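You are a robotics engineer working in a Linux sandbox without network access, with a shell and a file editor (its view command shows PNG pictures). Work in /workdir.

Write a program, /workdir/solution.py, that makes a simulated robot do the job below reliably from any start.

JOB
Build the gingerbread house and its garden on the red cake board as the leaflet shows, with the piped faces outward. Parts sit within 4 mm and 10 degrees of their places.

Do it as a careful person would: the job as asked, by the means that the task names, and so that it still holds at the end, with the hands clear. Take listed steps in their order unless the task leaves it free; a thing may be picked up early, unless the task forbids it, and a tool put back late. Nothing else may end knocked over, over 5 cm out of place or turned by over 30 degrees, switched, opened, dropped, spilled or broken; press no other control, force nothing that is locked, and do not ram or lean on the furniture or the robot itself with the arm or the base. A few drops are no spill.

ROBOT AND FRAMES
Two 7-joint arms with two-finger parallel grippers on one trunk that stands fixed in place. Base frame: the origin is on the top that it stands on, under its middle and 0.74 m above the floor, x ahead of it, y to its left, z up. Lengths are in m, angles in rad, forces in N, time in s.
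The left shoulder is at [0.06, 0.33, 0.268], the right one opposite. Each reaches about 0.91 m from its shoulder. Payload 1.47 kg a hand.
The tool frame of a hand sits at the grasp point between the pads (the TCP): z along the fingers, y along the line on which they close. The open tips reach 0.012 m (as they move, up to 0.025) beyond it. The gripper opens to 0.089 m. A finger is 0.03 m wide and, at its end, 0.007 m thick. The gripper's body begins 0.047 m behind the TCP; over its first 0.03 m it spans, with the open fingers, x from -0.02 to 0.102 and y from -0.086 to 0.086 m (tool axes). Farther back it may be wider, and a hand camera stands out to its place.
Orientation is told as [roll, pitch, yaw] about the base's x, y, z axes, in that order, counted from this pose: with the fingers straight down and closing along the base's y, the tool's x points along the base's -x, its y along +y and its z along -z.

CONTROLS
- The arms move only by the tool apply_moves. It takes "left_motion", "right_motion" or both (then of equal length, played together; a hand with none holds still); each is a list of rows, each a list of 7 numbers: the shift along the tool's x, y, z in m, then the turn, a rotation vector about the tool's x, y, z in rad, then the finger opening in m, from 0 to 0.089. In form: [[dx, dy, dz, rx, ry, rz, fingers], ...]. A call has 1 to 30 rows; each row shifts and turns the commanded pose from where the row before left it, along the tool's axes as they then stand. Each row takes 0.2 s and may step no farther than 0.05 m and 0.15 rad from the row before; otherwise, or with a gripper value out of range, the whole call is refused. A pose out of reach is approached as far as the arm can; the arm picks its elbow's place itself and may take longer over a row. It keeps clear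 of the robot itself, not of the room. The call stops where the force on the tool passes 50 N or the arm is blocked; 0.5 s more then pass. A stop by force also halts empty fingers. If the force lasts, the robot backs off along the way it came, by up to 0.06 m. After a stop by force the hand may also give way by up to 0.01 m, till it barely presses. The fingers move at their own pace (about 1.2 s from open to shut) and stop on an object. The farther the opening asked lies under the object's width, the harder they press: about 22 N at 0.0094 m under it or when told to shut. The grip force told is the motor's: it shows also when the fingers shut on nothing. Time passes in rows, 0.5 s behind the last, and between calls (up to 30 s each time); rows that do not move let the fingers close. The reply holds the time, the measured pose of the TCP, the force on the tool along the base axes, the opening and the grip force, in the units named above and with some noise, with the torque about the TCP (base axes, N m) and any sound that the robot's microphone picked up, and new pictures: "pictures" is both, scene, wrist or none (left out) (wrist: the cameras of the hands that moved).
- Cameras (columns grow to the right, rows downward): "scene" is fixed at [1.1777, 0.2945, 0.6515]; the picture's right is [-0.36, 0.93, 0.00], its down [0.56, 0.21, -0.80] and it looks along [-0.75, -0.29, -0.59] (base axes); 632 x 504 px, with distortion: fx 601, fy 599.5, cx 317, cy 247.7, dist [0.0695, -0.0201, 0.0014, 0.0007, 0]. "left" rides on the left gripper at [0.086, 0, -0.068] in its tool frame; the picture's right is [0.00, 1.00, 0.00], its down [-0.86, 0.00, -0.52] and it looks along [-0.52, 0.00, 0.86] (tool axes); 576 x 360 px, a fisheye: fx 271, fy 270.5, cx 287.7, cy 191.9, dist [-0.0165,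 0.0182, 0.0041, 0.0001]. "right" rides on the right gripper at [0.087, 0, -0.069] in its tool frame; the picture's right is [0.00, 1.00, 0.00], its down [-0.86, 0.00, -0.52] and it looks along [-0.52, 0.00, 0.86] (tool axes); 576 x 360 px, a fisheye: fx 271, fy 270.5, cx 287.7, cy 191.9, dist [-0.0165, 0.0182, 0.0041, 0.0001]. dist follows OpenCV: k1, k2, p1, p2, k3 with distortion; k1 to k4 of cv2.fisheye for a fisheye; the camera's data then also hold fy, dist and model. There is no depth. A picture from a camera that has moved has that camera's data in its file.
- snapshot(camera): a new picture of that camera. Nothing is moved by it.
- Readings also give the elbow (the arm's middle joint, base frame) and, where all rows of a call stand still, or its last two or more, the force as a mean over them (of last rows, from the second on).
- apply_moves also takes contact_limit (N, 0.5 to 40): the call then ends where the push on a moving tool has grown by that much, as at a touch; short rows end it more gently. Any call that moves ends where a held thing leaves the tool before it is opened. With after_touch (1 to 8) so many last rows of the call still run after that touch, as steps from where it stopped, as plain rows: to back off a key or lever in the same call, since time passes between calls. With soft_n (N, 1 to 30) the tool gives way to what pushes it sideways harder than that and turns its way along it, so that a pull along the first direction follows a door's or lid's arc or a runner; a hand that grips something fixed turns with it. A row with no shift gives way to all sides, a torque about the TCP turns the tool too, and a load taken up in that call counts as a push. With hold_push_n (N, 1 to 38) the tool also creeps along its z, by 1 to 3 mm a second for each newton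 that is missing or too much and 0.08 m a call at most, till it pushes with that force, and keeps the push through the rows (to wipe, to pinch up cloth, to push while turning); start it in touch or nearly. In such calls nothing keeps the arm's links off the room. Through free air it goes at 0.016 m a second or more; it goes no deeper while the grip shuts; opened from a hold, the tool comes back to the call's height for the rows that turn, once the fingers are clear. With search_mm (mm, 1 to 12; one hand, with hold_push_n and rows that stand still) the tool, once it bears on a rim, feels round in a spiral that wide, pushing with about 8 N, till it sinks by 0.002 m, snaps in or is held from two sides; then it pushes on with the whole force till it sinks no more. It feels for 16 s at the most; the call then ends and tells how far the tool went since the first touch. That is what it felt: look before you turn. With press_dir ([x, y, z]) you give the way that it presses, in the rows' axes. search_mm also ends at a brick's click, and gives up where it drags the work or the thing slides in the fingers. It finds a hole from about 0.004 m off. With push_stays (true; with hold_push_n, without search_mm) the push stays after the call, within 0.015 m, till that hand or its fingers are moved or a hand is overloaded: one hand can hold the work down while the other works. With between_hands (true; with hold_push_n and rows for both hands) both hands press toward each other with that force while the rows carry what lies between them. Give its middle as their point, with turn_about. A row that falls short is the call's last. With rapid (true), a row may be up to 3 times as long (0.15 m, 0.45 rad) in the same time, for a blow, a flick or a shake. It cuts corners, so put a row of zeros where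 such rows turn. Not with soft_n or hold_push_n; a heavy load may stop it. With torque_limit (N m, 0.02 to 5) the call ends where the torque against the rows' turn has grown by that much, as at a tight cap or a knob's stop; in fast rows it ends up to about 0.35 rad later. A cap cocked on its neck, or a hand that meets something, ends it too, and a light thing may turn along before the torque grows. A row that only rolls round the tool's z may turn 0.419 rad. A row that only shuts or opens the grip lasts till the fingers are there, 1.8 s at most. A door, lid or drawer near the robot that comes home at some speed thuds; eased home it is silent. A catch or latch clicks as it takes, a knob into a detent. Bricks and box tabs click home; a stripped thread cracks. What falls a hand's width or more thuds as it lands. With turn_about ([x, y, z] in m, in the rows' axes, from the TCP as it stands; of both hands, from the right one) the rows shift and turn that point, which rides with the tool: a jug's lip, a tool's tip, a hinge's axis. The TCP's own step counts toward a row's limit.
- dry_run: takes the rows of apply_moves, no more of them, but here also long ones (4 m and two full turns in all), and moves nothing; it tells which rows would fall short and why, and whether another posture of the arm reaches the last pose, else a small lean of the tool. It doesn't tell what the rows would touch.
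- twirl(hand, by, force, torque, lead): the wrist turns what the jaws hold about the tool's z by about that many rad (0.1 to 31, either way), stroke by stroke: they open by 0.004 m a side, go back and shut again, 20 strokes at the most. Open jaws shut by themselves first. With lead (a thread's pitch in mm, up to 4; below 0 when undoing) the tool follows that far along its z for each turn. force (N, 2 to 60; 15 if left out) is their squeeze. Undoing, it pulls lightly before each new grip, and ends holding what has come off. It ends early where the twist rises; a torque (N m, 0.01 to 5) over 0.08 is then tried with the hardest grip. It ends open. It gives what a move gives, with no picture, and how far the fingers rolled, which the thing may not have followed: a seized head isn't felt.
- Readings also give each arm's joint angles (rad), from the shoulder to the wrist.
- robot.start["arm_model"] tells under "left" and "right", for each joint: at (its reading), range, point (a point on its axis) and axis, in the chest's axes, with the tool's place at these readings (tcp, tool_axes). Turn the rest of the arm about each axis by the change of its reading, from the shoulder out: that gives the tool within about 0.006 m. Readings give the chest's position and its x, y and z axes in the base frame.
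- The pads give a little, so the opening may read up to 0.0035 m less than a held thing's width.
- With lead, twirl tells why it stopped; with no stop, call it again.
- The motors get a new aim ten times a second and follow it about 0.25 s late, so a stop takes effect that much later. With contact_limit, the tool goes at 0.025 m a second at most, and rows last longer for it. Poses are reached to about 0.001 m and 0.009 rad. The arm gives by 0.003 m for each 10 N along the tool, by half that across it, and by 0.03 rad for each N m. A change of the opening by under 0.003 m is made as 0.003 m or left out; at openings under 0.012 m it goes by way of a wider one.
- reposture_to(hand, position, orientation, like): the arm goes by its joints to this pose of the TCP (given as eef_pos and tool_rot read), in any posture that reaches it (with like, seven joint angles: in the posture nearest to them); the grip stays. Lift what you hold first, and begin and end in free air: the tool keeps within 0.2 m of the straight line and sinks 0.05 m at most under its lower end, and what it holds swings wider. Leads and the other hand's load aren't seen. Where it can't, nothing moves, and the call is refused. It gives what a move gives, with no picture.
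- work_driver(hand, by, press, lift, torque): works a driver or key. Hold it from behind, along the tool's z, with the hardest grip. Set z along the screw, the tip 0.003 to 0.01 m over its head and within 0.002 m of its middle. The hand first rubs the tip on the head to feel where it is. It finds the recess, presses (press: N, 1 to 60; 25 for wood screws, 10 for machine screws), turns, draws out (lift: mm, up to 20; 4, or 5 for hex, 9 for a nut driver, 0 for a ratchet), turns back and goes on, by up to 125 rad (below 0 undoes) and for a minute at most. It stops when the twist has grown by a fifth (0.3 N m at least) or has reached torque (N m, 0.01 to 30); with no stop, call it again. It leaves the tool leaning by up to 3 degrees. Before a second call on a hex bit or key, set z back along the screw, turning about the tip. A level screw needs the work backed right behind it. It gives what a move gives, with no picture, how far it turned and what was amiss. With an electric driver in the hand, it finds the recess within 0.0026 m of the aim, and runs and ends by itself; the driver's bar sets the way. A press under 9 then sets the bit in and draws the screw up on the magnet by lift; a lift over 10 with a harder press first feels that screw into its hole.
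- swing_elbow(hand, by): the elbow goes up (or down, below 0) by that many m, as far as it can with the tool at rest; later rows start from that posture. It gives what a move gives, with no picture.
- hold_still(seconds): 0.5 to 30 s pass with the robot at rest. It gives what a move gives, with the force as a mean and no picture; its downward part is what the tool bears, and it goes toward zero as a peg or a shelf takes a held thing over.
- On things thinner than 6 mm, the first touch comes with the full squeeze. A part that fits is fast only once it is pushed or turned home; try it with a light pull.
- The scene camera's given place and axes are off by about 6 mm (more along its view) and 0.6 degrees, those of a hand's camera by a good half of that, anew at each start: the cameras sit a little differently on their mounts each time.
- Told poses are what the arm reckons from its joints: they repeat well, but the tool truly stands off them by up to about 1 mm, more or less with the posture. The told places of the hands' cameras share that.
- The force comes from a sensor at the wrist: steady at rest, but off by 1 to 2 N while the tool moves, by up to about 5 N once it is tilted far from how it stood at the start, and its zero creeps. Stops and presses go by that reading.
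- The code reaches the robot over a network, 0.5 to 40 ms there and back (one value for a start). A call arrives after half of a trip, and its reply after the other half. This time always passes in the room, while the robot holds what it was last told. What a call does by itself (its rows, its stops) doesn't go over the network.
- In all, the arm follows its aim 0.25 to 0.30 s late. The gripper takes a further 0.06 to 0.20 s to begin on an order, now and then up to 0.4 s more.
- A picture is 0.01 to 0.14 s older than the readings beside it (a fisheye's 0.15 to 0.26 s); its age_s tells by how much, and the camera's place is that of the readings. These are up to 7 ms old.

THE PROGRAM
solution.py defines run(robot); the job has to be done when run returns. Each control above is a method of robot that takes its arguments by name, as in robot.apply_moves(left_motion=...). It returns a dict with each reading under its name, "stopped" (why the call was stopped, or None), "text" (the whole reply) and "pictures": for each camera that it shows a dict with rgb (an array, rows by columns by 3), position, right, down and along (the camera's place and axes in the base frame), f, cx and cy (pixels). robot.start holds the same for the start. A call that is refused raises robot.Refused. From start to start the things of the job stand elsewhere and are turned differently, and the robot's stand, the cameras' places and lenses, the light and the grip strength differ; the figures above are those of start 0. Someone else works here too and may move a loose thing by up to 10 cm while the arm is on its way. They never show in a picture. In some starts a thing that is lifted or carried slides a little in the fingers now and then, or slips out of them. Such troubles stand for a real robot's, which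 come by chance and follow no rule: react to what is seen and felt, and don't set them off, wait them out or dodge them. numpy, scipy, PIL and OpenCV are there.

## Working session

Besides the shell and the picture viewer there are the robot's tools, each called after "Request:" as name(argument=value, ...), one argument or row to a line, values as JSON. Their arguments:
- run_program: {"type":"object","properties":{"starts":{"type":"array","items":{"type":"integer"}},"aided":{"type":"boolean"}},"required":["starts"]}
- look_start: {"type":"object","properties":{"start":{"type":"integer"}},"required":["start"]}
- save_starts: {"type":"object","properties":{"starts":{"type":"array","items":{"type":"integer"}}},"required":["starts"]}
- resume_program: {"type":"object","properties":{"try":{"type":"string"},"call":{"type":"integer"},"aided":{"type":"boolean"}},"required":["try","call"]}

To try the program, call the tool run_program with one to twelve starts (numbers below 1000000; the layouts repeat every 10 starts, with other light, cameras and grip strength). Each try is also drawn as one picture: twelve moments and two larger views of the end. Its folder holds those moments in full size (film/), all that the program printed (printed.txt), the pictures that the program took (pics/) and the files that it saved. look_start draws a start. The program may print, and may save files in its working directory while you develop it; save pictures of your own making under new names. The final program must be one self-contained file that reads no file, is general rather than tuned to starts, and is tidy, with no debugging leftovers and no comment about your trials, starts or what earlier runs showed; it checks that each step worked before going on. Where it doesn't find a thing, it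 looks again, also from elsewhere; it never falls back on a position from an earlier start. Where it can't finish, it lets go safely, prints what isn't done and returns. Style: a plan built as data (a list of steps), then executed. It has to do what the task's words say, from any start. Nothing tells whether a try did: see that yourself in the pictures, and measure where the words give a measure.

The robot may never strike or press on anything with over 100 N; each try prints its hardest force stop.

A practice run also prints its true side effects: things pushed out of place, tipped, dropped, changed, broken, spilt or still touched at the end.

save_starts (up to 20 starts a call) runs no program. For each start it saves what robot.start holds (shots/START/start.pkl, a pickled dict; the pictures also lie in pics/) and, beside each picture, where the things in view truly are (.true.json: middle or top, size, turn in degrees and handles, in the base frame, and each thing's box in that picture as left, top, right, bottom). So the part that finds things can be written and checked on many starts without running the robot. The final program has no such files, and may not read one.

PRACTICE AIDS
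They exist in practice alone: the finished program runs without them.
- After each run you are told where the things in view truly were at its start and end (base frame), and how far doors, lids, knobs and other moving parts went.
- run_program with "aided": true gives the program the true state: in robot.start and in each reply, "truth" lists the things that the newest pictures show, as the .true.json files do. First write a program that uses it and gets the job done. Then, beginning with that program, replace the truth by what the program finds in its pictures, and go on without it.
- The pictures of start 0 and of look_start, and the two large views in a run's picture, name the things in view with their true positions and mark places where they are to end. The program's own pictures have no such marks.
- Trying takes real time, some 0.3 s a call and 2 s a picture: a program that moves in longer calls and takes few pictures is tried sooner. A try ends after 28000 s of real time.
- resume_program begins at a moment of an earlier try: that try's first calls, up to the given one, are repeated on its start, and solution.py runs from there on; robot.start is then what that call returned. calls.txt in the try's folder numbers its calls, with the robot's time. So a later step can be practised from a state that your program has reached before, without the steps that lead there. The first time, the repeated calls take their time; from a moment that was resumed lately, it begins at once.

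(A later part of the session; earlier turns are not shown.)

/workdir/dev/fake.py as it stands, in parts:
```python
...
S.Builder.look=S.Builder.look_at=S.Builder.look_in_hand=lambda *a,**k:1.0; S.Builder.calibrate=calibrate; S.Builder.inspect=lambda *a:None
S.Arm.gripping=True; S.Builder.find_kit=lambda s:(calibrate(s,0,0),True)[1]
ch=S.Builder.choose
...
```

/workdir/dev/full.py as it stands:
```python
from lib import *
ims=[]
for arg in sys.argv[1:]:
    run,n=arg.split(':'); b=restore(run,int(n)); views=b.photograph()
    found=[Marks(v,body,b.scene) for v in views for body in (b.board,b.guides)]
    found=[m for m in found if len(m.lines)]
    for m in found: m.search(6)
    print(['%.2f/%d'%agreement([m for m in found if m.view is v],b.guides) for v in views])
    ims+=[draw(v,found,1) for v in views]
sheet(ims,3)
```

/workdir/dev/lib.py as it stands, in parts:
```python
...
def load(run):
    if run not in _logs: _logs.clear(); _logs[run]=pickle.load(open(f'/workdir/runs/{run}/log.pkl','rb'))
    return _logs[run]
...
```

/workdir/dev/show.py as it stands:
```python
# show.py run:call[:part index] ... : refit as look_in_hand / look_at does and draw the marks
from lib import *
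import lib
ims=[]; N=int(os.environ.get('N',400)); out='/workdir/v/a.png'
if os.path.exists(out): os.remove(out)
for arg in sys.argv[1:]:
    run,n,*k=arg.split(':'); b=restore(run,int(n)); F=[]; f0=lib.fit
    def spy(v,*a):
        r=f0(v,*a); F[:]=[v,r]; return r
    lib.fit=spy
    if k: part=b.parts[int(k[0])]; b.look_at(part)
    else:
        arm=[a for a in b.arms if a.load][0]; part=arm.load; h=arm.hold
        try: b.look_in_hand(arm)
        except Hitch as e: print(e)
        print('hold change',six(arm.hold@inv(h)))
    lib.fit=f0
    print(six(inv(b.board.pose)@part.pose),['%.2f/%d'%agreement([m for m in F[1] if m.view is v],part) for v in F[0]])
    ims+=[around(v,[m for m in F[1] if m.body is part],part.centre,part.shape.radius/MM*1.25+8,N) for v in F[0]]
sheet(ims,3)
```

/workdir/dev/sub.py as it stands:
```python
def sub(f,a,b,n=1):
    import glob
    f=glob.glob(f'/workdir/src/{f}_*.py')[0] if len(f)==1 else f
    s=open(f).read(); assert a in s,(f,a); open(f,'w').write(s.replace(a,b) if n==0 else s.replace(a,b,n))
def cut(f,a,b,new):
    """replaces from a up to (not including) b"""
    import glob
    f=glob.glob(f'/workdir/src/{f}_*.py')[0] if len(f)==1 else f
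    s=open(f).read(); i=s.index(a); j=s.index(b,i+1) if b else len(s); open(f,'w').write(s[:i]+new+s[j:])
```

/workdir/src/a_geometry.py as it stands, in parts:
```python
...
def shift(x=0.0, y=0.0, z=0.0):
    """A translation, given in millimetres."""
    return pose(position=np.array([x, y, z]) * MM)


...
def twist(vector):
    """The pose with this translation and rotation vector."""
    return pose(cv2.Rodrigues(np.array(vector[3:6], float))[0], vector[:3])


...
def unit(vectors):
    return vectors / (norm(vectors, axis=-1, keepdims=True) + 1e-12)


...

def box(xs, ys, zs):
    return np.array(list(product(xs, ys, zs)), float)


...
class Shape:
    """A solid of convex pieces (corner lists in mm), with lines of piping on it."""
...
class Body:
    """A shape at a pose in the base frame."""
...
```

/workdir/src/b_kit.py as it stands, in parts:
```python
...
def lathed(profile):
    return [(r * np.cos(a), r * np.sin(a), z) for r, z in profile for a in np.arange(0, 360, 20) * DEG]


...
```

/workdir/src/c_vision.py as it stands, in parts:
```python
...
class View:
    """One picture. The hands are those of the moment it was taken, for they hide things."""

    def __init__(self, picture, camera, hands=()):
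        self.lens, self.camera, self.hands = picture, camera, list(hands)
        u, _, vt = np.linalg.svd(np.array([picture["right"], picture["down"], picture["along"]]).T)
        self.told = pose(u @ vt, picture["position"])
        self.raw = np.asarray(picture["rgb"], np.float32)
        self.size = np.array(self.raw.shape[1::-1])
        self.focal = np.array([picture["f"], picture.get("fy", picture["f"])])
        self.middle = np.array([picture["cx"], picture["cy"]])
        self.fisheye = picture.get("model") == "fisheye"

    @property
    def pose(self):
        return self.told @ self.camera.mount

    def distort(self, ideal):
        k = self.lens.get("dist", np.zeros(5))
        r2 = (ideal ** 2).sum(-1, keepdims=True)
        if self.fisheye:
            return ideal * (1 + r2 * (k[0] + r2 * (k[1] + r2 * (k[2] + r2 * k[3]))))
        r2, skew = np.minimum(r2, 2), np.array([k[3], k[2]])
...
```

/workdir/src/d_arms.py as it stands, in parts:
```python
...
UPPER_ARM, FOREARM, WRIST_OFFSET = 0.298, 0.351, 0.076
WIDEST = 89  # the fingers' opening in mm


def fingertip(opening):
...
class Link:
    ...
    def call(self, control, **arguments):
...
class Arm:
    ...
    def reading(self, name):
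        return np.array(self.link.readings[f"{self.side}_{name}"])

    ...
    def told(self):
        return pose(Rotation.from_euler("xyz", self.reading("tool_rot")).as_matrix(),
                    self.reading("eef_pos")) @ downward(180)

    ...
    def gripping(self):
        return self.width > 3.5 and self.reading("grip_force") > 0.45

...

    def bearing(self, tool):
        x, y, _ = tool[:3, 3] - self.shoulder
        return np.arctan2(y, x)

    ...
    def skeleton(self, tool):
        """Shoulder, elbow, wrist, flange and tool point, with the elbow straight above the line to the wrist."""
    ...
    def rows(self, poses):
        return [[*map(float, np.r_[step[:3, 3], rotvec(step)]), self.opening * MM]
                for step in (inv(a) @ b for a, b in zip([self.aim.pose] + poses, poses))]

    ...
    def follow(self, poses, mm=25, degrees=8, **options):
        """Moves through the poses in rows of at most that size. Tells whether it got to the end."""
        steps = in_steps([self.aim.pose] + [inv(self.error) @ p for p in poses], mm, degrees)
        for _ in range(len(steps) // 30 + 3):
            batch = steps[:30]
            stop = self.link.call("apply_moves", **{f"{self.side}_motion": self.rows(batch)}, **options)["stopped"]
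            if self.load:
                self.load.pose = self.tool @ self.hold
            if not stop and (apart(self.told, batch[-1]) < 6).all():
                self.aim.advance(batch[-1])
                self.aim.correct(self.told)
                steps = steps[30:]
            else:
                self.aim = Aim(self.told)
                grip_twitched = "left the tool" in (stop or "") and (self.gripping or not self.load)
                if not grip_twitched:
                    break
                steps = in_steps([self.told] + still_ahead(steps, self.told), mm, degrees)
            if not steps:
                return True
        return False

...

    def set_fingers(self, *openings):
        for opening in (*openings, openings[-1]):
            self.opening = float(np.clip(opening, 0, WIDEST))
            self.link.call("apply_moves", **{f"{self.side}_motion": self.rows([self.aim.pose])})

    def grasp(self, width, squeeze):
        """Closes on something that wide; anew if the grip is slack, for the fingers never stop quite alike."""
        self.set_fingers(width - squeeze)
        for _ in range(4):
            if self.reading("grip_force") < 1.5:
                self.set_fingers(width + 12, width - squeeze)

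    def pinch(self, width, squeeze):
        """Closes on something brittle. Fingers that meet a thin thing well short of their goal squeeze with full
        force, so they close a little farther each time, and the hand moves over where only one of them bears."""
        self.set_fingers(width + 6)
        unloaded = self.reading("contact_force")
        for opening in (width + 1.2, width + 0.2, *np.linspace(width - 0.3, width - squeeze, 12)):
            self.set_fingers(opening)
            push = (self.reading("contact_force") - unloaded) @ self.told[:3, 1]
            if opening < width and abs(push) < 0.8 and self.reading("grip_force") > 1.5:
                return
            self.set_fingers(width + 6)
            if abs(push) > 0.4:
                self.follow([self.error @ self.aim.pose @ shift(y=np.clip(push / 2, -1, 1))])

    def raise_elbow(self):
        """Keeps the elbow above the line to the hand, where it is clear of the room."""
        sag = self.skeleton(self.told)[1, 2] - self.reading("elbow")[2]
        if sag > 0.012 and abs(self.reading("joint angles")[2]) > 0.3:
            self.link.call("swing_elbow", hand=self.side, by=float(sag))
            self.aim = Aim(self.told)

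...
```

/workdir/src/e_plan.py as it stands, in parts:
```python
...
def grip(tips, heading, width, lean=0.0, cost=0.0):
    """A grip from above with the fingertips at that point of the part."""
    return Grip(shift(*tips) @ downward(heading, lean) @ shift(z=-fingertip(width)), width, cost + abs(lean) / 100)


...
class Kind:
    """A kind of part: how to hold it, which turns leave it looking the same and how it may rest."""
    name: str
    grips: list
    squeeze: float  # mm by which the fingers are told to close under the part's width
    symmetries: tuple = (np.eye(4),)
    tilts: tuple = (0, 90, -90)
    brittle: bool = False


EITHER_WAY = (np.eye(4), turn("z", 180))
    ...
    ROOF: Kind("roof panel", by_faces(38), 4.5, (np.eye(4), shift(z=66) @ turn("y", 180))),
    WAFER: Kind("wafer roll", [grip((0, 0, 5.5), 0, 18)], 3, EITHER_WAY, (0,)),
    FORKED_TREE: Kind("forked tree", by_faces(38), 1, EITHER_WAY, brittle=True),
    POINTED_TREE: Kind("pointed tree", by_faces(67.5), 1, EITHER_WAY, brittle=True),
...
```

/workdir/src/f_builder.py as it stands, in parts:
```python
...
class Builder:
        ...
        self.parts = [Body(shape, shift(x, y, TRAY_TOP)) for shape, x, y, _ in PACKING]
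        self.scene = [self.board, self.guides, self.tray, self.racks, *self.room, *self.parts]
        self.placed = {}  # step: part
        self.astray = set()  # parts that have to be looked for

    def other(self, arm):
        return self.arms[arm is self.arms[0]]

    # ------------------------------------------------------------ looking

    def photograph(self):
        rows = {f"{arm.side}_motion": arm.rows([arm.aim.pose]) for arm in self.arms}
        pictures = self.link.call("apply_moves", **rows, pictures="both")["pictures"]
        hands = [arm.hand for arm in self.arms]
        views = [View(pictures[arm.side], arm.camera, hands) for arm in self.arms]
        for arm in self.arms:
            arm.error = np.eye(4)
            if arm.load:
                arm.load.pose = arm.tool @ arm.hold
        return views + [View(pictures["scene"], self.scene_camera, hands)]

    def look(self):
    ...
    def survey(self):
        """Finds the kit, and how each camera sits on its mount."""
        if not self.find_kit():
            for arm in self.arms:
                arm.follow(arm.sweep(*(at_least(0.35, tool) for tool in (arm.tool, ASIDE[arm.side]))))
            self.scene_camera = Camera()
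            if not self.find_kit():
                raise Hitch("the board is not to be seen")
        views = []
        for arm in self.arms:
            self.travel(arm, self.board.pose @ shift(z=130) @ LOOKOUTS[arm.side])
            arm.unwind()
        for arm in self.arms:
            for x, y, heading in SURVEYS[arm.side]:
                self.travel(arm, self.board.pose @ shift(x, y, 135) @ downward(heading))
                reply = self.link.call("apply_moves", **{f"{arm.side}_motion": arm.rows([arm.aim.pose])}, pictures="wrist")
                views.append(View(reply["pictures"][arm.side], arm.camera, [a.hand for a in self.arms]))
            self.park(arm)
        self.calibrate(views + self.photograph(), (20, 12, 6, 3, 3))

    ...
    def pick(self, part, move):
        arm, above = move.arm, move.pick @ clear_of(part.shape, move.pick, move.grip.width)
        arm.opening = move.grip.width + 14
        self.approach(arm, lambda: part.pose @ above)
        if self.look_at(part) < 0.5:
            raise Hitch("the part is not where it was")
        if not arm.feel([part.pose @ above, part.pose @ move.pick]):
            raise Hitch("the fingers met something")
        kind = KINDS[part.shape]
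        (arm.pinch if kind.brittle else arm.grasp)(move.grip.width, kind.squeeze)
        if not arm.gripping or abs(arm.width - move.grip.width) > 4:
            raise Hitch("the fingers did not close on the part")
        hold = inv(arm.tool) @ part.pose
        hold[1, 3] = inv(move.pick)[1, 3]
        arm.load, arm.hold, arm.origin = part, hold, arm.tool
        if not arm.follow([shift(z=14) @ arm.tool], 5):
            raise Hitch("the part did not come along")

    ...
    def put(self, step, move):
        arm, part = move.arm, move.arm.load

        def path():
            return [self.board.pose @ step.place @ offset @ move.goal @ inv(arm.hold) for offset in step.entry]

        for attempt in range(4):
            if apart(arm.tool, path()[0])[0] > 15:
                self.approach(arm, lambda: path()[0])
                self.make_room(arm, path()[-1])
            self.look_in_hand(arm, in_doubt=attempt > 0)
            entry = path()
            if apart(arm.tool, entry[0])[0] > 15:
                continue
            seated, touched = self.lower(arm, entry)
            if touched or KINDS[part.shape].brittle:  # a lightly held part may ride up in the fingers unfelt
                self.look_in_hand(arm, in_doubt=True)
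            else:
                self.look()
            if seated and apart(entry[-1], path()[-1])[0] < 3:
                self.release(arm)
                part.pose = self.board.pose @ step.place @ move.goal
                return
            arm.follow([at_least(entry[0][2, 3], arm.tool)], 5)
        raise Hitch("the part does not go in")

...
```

```bash
cd /workdir/dev && cat > ed.py <<'E'
from sub import *
cut('d','    @property\n    def gripping(self):','    @property\n    def hand','')
sub('d','(self.gripping or not self.load)','(not self.load or self.grips())')
sub('d','''    def grasp(self, width, squeeze):''','''    def grips(self):
        """Whether the fingers bear on something. A light grip drowns in the noise now and then, so it is read anew."""
        for _ in range(8):
            if self.reading("grip_force") > 0.35:
                return self.width > 3.5
            self.link.call("hold_still", seconds=0.5)
        return False

    def grasp(self, width, squeeze):''')
cut('d','    def pinch(self','    def raise_elbow','''    def pinch(self, width, squeeze, force):
        """Closes on something brittle. Fingers that meet a thing well short of their goal squeeze with full force,
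        so they close a little farther each time, and the hand moves over where only one of them bears."""
        self.set_fingers(width + 6)
        unloaded = self.reading("contact_force")
        for opening in (width + 1.2, width + 0.2, *np.linspace(width - squeeze, width - 0.9, 20)):
            self.set_fingers(opening)
            push = (self.reading("contact_force") - unloaded) @ self.told[:3, 1]
            if opening < width and abs(push) < 0.8 and self.reading("grip_force") > force:
                return
            self.set_fingers(width + 6)
            if abs(push) > 0.4:
                self.follow([self.error @ self.aim.pose @ shift(y=np.clip(push / 2, -1, 1))])

''')
sub('e','    brittle: bool = False','    pinch: float = None  # the light grip in N for a brittle part')
sub('e','[grip((0, 0, 5.5), 0, 18)], 3, EITHER_WAY, (0,))','[grip((0, 0, 5.5), 0, 18)], 0.75, EITHER_WAY, (0,), pinch=0.8)')
sub('e','1, EITHER_WAY, brittle=True','0.05, EITHER_WAY, pinch=1.4',0)
sub('f','''        (arm.pinch if kind.brittle else arm.grasp)(move.grip.width, kind.squeeze)
        if not arm.gripping or''','''        if kind.pinch:
            arm.pinch(move.grip.width, kind.squeeze, kind.pinch)
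        else:
            arm.grasp(move.grip.width, kind.squeeze)
        if not arm.grips() or''')
sub('f','arm.gripping','arm.grips()',0)
sub('f','KINDS[part.shape].brittle','KINDS[part.shape].pinch')
sub('fake.py','S.Arm.gripping=True','S.Arm.grips=lambda s:True')
E
python3 ed.py; grep -n "gripping\|brittle" ../src/*.py; cd ..; ./lg 025_start60 "STEP wafer" "STEP left forked" | cut -c1-170; ./lg 025_start60 "STEP left pointed" "STEP right pointed" | cut -c1-150
```

```text
../src/d_arms.py:241:        """Closes on something brittle. Fingers that meet a thing well short of their goal squeeze with full force,
../src/e_plan.py:32:    pinch: float = None  # the light grip in N for a brittle part
[174 360.5] STEP wafer roll on the ridge
[175 360.5] move right [ 0. 0. 30.5 180. 0. 0. ] [ 0. 0. 0. 0. 0. 180.]
[176 366.1] r 19 [ 1.5 -164.1 67.6] F [ 0. -0.3 -0.2] w 31.9 0.2 
[177 366.9] r 1 c3 [ -0. -164.3 66.9] F [-0.4 -0.1 -0.2] w 31.9 0.1 
[178 367.6] fit 0.4 s [ 0.2 -0.2 -0.5] [ 0.3 -0. 0.3] [-0.5 -0.1 0.1] [-0.1 -0.4 -0.3 -0.2 0.2 0. ] | white:0.79/507,0.95/401,0.93/375 wafer:0.76/29,0.29/62,0.82/33
[179 370.3] r 7 c3 [ -0. -164.3 39.9] F [ 0. -0.1 -0.2] w 31.9 0.0 
[180 371.5] r 1 [ -0.1 -164.4 39.9] F [ 0.1 -0.2 0.1] w 16.1 1.5 
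[181 372.2] r 1 [ -0.1 -164.4 39.9] F [ 0.1 0. -0. ] w 16.1 2.3 
[182 373.4] r 3 [ 0.3 -163.8 54.7] F [-0.3 -0.3 -0.4] w 16.1 2.1 
[183 378.5] r 19 [ -0.5 42.4 175.6] F [-0.4 -0.4 -0.2] w 16.1 1.9 
[184 379.6] r 3 c3 [ -0.6 42.6 161.1] F [ 0.1 0.1 -0.4] w 16.1 2.3 
[185 380.4] fit 0.4 s [ 0.1 0. -0.6] [ 0. -0.1 0.6] [-0.3 0. 0.1] [ 0. 0. 0.1 -0. 0.1 -0.1] | white:0.81/506,0.85/286,0.95/639 wafer:0.64/55,0.28/18,1.00/6
[185 380.4] wide [ 0. 0. 0.8 -0. 0.2 -0. ] 0.72/79
[186 382.9] r 6 c4 [ -0.1 42.6 147.9] F [-0.1 -0.2 -0.5] w 16.1 2.3 
[188 385.1] r 1 [ -0.3 42.5 148.1] F [-0.1 -0.1 -0.3] w 22.8 0.0 
[189 385.8] r 1 [ -0.3 42.5 148. ] F [ 0. -0.3 -0.4] w 22.8 0.0 
[190 387.4] r 5 [ 0. 43.2 174.4] F [ 0.1 -0.1 -0.3] w 22.8 0.0 
[191 391.5] r 11 [-189.7 -194.4 150.2] F [-0.3 -0.1 -0.4] w 88.8 0.0 
[192 392.3] fit 0.5 s [ 0.4 -0.1 -0.4] [-0.3 -0.5 0.3] [-0.2 -0.1 0.2] [ 0. -0. -0.1 -0. -0.1 0.1] | white:0.79/507,0.88/496,0.93/639 gable:0.76/21,0.69/58,0.76/29
[192 392.3] fit 0.8 s [-0.1 -0.2 -0.3] [ 0. -0.2 -0.1] [ 0.1 -0.1 -0.1] [ 0.2 0.1 -0.5 -0.6 -0. 0.4] | white:0.82/503,0.88/496,0.94/639 gable:0.75/20,0.71/58,0.79/33
[192 392.3] INSPECT gab:0.74/111/0.6/1 gab:0.72/85/1.1/3 sid:0.80/5/1.2/3 sid:0.78/83/0.4/2 doo:0.56/93/1.2/2 roo:0.95/586/1.2/1 roo:0.93/75/1.8/2 waf:0.81/84/0.8/1
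[192 392.3] PLACED wafer roll on the ridge
[192 392.3] STEP left forked tree
[268 508.3] STEP left pointed tree
[269 517.5] r 30 [-966.3 -391.1 199.6] F [-0.9 0.3 -0.4] w 88.8 0.1 
[270 518.7] r 2 [-1024.9 -355.5 199.3] F [-0.6 0.3 -0.8] w 88.8 0.1 
[271 519.9] swing r 0 [-1024.6 -355.7 200.7] F [-0.5 -0.1 -0.8] w 88.8 0.1 
[272 521.3] repos r 0 [-1024.4 -355.3 200.9] F [-0.5 -0.2 -1. ] w 88.8 0.1 
[273 521.3] move left [ 0. 0. 92.2 180. 0. 0. ] [ 0. 0. 0. 0. 0. 180.]
[274 526.2] l 19 [-295.3 -88.3 135.5] F [ 0.7 0.1 -0.3] w 20.9 0.1 
[275 527.0] l 1 c3 [-295.4 -88.4 134.1] F [ 0.5 0.4 -0.3] w 20.9 0.0 
[276 527.7] fit 0.2 s [ 0. 0. -0.] [0. 0. 0.] [ 0. -0. 0.] [-0.7 0.2 -0. 0.1 -0.1 -0.3] | white:0.00/0,0.00/0,0.95/605 point:0.93/121,0.00/0,0.89/74
[277 530.2] l 8 c3 [-295.9 -89.2 101.5] F [ 0.7 0.3 -0.1] w 20.9 0.0 
[278 531.2] l 1 [-295.9 -89.1 101.4] F [0.8 0.6 0.1] w 12.7 0.0 
[279 532.0] l 1 [-295.9 -89.1 101.4] F [0.5 0.4 0. ] w 12.7 0.0 
[280 532.9] l 1 [-295.9 -89.1 101.4] F [0.8 0.2 0.1] w 7.9 0.1 
[281 533.7] l 1 [-295.9 -89.1 101.4] F [0.6 0.3 0.1] w 7.9 0.0 
[282 534.6] l 1 [-295.9 -89.1 101.4] F [0.7 0.4 0. ] w 12.7 0.1 
[283 535.4] l 1 [-295.9 -89.1 101.4] F [0.8 0.4 0.1] w 12.7 0.1 
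[284 536.4] l 1 [-295.9 -89.1 101.3] F [0.8 0.3 0.2] w 7.9 0.1 
[285 537.1] l 1 [-295.9 -89.1 101.3] F [0.7 0.6 0. ] w 7.9 0.1 
[286 538.1] l 1 [-295.9 -89.1 101.3] F [ 0.6 0.2 -0.1] w 12.7 0.1 
[287 538.9] l 1 [-295.9 -89.1 101.3] F [0.8 0.2 0.1] w 12.7 0.1 
[288 539.9] l 1 [-295.9 -89.3 102.1] F [ 0.5 0.2 -0.1] w 7.2 2.8 
[289 540.6] l 1 [-295.9 -89.3 102.1] F [0.4 0.3 0.1] w 7.2 2.7 
[290 541.8] l 3 [-295.6 -89.5 116.1] F [0.6 0.2 0. ] w 7.2 2.9 
[291 546.4] l 18 [-100.5 43.2 211.4] F [ 1. -0.3 -0. ] w 7.2 3.1 
[293 549.2] l 6 c3 [-100.2 43.1 185.2] F [ 0.8 0.1 -0.3] w 7.2 3.3 
[294 555.8] r 30 [-224.2 -251. 151.4] F [-0.7 -0. -0.5] w 88.8 0.0 
[295 556.8] r 2 [-189.5 -195.4 149.9] F [-0.5 0.3 -0.2] w 88.8 0.0 
[296 559.0] repos r 0 [-189.9 -195.5 149.6] F [-0.6 0.1 -0.3] w 88.8 0.1 
[297 559.8] fit 0.4 s [ 0.2 -0.1 0.2] [-0.6 -0.3 -0. ] [-0.1 -0. 0.1] [-0. -0.2 0.1 0.2 -0. -0. ] | white:0.90/428,0.89/473,0.95/605 point:0.68/62,0.6
[297 559.8] wide [-0.1 -0. 0.8 0. 0.2 0. ] 0.71/191
[298 566.5] l 25 c4 [-100. 43. 114.3] F [0.8 0.4 0.2] w 6.7 2.4 TOUCH row 25 
[299 567.2] fit 0.4 s [ 0.5 -0.2 0.2] [-0.6 -0.2 -0. ] [-0. -0. 0.] [ 0. 0.1 -0. -0.1 0. 0. ] | white:0.82/307,0.89/464,0.95/600 point:0.76/49,0.75/24
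[299 567.2] wide [ 0. 0. -0.7 -0. 0.4 0. ] 0.71/105
[299 567.2] wide [ 2.2 0. -2.7 -0. -0.9 0. ] 0.62/106
[300 569.1] l 1 [-100. 43. 114.3] F [0.8 0.4 0.2] w 12.7 0.1 
[301 569.9] l 1 [-100. 43. 114.3] F [0.7 0.3 0. ] w 12.7 0.1 
[302 571.7] l 6 [-100.6 42.8 145. ] F [0.6 0.2 0. ] w 12.7 0.0 
[303 575.9] l 16 [249.3 51.4 179.3] F [ 0.3 -0.6 0.2] w 88.8 0.0 
[304 576.9] l 2 c3 [249.8 50. 169.1] F [ 0. -0.8 -0.1] w 88.8 0.1 
[305 577.6] fit 0.8 s [ 0.3 0.1 -0.4] [-0.4 -0.5 0.1] [-0. -0.1 0.1] [ 0. -0. -0. -0.1 -0. 0.1] | white:0.78/487,0.89/463,0.94/600 gable:0.81/21,0.78/
[305 577.6] fit 1.2 s [-0.1 -0.2 -0.3] [ 0. -0.2 -0.1] [ 0.1 -0.1 -0.1] [-0.1 0.2 -0.4 -1.3 -0.4 0.4] | white:0.79/486,0.89/464,0.94/595 gable:0.81/21
[305 577.6] INSPECT gab:0.79/112/0.5/2 gab:0.57/87/1.3/4 sid:1.00/3/1.2/2 sid:0.76/82/1.2/2 doo:0.55/92/1.2/2 roo:0.95/579/1.3/0 roo:0.82/79/1.7/0 waf
[305 577.6] PLACED left pointed tree
[305 577.6] STEP right pointed tree
```

```bash
cd /workdir/dev && cat > ed.py <<'E'
from sub import *
sub('d','''    def set_fingers(self, *openings):
        for opening in (*openings, openings[-1]):
            self.opening = float(np.clip(opening, 0, WIDEST))
            self.link.call("apply_moves", **{f"{self.side}_motion": self.rows([self.aim.pose])})
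''','''    def pause(self, **options):
        return self.link.call("apply_moves", **{f"{self.side}_motion": self.rows([self.aim.pose])}, **options)

    def set_fingers(self, *openings):
        for opening in (*openings, openings[-1]):
            self.opening = float(np.clip(opening, 0, WIDEST))
            self.pause()
''')
sub('d','self.link.call("hold_still", seconds=0.5)','self.pause()')
sub('f','''                reply = self.link.call("apply_moves", **{f"{arm.side}_motion": arm.rows([arm.aim.pose])}, pictures="wrist")
                views.append(View(reply["pictures"][arm.side], arm.camera, [a.hand for a in self.arms]))
''','''                views.append(View(arm.pause(pictures="wrist")["pictures"][arm.side], arm.camera, self.robot_bodies()))
''')
sub('f','''        hands = [arm.hand for arm in self.arms]
        views = [View(pictures[arm.side], arm.camera, hands) for arm in self.arms]
        for arm in self.arms:
            arm.error = np.eye(4)
            if arm.load:
                arm.load.pose = arm.tool @ arm.hold
        return views + [View(pictures["scene"], self.scene_camera, hands)]
''','''        cameras = {arm.side: arm.camera for arm in self.arms} | {"scene": self.scene_camera}
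        views = [View(pictures[name], camera, self.robot_bodies()) for name, camera in cameras.items()]
        for arm in self.arms:
            arm.error = np.eye(4)
            if arm.load:
                arm.load.pose = arm.tool @ arm.hold
        return views
''')
sub('f','''    # ------------------------------------------------------------ looking
''','''    def robot_bodies(self):
        return [body for arm in self.arms for body in (arm.hand, *arm.limbs)]

    # ------------------------------------------------------------ looking
''')
sub('d','''    def bearing(self, tool):''','''    @property
    def limbs(self):
        """Generous hulls round the upper arm and the forearm."""
        elbow = self.reading("elbow")
        return [Body(LIMB, pointing(elbow, joint)) for joint in self.skeleton(self.told)[[0, 2]]]

    def bearing(self, tool):''')
sub('d','''WIDEST = 89  # the fingers' opening in mm
''','''WIDEST = 89  # the fingers' opening in mm
LIMB = Shape("black", [lathed([(45, -80), (90, -35), (90, 370), (45, 415)])], spacing=100)
''')
sub('a','''def box(xs''','''def pointing(start, end):
    """A pose at the start with its z toward the end."""
    return twist(np.r_[start, np.pi * unit(unit(end - start) + (0, 0, 1))])


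def box(xs''')
sub('c','''    """One picture. The hands are those of the moment it was taken, for they hide things."""

    def __init__(self, picture, camera, hands=()):
        self.lens, self.camera, self.hands = picture, camera, list(hands)''','''    """One picture, with the robot's bodies as they stood when it was taken, for they hide things."""

    def __init__(self, picture, camera, robot):
        self.lens, self.camera, self.robot = picture, camera, robot''')
sub('c','.hands','.robot',0)
E
python3 ed.py; python3 --version; grep -n HITCH ../runs/025_start64/log.txt | head -5; grep -n HITCH ../runs/025_start61/log.txt | head; ./../lg 025_start64 "STEP wafer" | cut -c1-170
```

```text
Python 3.13.15
208:[187  394.1] HITCH in pick the board is not to be seen
229:[203  423.4] HITCH in pick the board is not to be seen
250:[219  454.2] HITCH in pick the board is not to be seen
271:[235  484.1] HITCH in pick the board is not to be seen
292:[251  513.9] HITCH in pick the board is not to be seen
193:[179  375.1] HITCH in pick the part is not where it was
213:[196  405.8] HITCH in pick the part is not where it was
233:[213  436.1] HITCH in pick the part is not where it was
252:[229  462.4] HITCH in choose no hand can bring the part to its place
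263:[238  476.3] HITCH in choose no hand can bring the part to its place
[183 386.3] STEP wafer roll on the ridge
[184 386.3] move right [ 0. 0. 30.5 180. 0. 0. ] [0. 0. 0. 0. 0. 0.]
[185 392.6] r 19 [ 0.4 -164.4 66.8] F [ 0.4 -0.2 -0.5] w 32.5 0.1 
[186 393.4] r 1 c3 [ 0.1 -164.4 68.2] F [-0.1 0.5 -0.4] w 32.5 0.0 
[187 394.1] BOARD [-0.69 0.38 -0. 0. 0. 3.73] (np.float64(0.5651586765698852), 1481)
[187 394.1] BOARD [-3.01 -0.52 -0. 0. 0. 3.72] (np.float64(0.5658338960162053), 1481)
[187 394.1] HITCH in pick the board is not to be seen
[195 408.8] STEP wafer roll on the ridge
[196 409.6] BOARD [-2.23 -0.46 -0. -0. 0. 1.99] (np.float64(0.9072164948453608), 1649)
[196 409.6] locate 0.1 s 0.7791411042944786 [ -0.1 -164.8 9.2 0. 0.4 -0. ]
[197 413.1] l 13 [ -0. -164.9 124.6] F [ 0.1 -0.2 0.1] w 88.4 0.0 
[198 413.9] locate 0.1 s 0.8353658536585366 [ -0. -164.9 9.6 -0.2 0.2 0.1]
[198 413.9] FOUND wafer roll [ -0. -164.9 9.6 -0.2 0.2 0.1]
[199 417.4] l 13 [248.8 50.1 169.8] F [-0.3 -0.1 0.4] w 88.4 0.1 
[200 417.4] move right [ 0. 0. 30.5 180. 0. 0. ] [0. 0. 0. 0. 0. 0.]
[201 421.9] r 19 [ 0.3 -165. 67.2] F [-0.4 0.2 0.1] w 31.6 0.0 
[202 422.6] r 1 c3 [ 0.1 -164.7 66.8] F [-0.1 0.1 0.2] w 31.6 0.1 
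[203 423.4] BOARD [-0.56 0.04 -0. 0. 0. 1.92] (np.float64(0.5714285714285714), 1470)
[203 423.4] BOARD [-2.9 -0.52 -0. 0. 0. 1.92] (np.float64(0.5727891156462585), 1470)
[203 423.4] HITCH in pick the board is not to be seen
[211 438.1] STEP wafer roll on the ridge
[212 438.8] BOARD [-2.32 -0.44 -0. -0. 0. 0.93] (np.float64(0.9130699088145897), 1645)
[212 438.8] locate 0.0 s 0.7730061349693251 [ -0. -164.6 9.3 -0.1 0.3 -0.2]
[213 443.1] l 13 [ 1.6 -164.4 125.1] F [-0.4 -0.2 0.6] w 88.4 0.1 
[214 444.6] locate 0.1 s 0.8121212121212121 [ -0.1 -164.9 9.6 -0.4 0.2 0. ]
[214 444.6] FOUND wafer roll [ -0.1 -164.9 9.6 -0.4 0.2 0. ]
[215 448.2] l 13 [249.3 49.3 170.4] F [0.2 0.8 0.6] w 88.4 0.1 
[216 448.2] move right [ 0. 0. 30.5 180. 0. 0. ] [0. 0. 0. 0. 0. 0.]
[217 452.6] r 19 [ 0.2 -165. 65.7] F [-0.6 0.3 -0.1] w 32.5 0.0 
[218 453.4] r 1 c3 [ 0.3 -164.5 65.7] F [0.1 0.1 0.1] w 32.5 0.1 
[219 454.2] BOARD [-0.37 -0.04 -0. 0. 0. 1.24] (np.float64(0.5726962457337884), 1465)
[219 454.2] BOARD [-2.76 -0.57 -0. 0. 0. 1.26] (np.float64(0.5733788395904437), 1465)
[219 454.2] HITCH in pick the board is not to be seen
[227 469.3] STEP wafer roll on the ridge
[228 470.0] BOARD [-2.45 -0.58 -0. 0. 0. 0.39] (np.float64(0.9080949482653682), 1643)
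[228 470.0] locate 0.1 s 0.7636363636363637 [ 0.1 -164.6 9. -0.4 0.1 -0.3]
[229 473.7] l 13 [ -0.5 -164.6 125.1] F [-0.5 -0.5 0.3] w 88.4 0.1 
[230 474.5] locate 0.1 s 0.8242424242424242 [ -0. -164.8 9.3 -0.6 -0.1 0. ]
[230 474.5] FOUND wafer roll [ -0. -164.8 9.3 -0.6 -0.1 0. ]
[231 478.0] l 13 [249.1 49.7 169.7] F [-0.8 0.5 0.5] w 88.4 0.1 
[232 478.0] move right [ 0. 0. 30.5 180. 0. 0. ] [0. 0. 0. 0. 0. 0.]
[233 482.6] r 19 [ -0. -164.2 66. ] F [-0.4 0.5 -0.2] w 32.5 0.0 
[234 483.4] r 1 c3 [ -0.1 -164.3 65.9] F [-0.1 0.4 -0.5] w 32.5 0.1 
[235 484.1] BOARD [-0.31 -0.12 -0. 0. 0. 1.06] (np.float64(0.5758196721311475), 1464)
[235 484.1] BOARD [-2.7 -0.65 -0. 0. 0. 1.07] (np.float64(0.5755297334244702), 1463)
[235 484.1] HITCH in pick the board is not to be seen
[243 499.1] STEP wafer roll on the ridge
[244 499.9] BOARD [-2.46 -0.74 -0. 0. 0. -0.66] (np.float64(0.9106382978723404), 1645)
[244 499.9] locate 0.1 s 0.7757575757575758 [ 0.2 -164.6 8.9 -0.5 0.1 -0.2]
[245 503.5] l 13 [ 0.4 -165.1 125. ] F [-0.1 -0.3 0.7] w 88.4 0.0 
[246 504.2] locate 0.1 s 0.8292682926829268 [ -0.1 -164.9 9.3 -0.7 -0. -0. ]
[246 504.2] FOUND wafer roll [ -0.1 -164.9 9.3 -0.7 -0. -0. ]
[247 507.9] l 13 [250.4 50.2 170.2] F [0.1 0.3 0.9] w 88.4 0.0 
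[248 507.9] move right [ 0. 0. 30.5 180. 0. 0. ] [ 0. 0. 0. 0. 0. 180.]
[249 512.4] r 19 [ 0. -164.2 65.7] F [0.1 0.6 0. ] w 31.9 0.1 
[250 513.1] r 1 c3 [ 0.1 -164.4 66.3] F [-0.4 0.5 0.1] w 31.9 0.1 
[251 513.9] BOARD [-0.18 -0.08 -0. 0. 0. 0.71] (np.float64(0.5658703071672355), 1465)
[251 513.9] BOARD [-2.71 -0.55 -0. 0. 0. 0.7 ] (np.float64(0.5658703071672355), 1465)
[251 513.9] HITCH in pick the board is not to be seen
```

```bash
cd /workdir/dev && python3 full.py 025_start64:187 025_start61:179 && cp ../v/a.png ../v/b.png && python3 show.py 025_start61:179:1 025_start64:187:1 025_start60:178:1
```

```text
['0.79/507', '0.84/406', '0.00/0']
['0.79/505', '0.81/403', '0.94/553']
[   0.04 -164.55    9.94    0.01    0.03    0.01] ['0.62/32', '0.26/62', '0.45/40']
[  -0.28 -164.68    9.75   -0.01    0.06   -0.02] ['0.87/39', '0.87/62', '0.00/0']
[  -0.34 -164.65    9.69   -0.01    0.22   -0.1 ] ['0.80/30', '0.29/62', '0.81/32']
```

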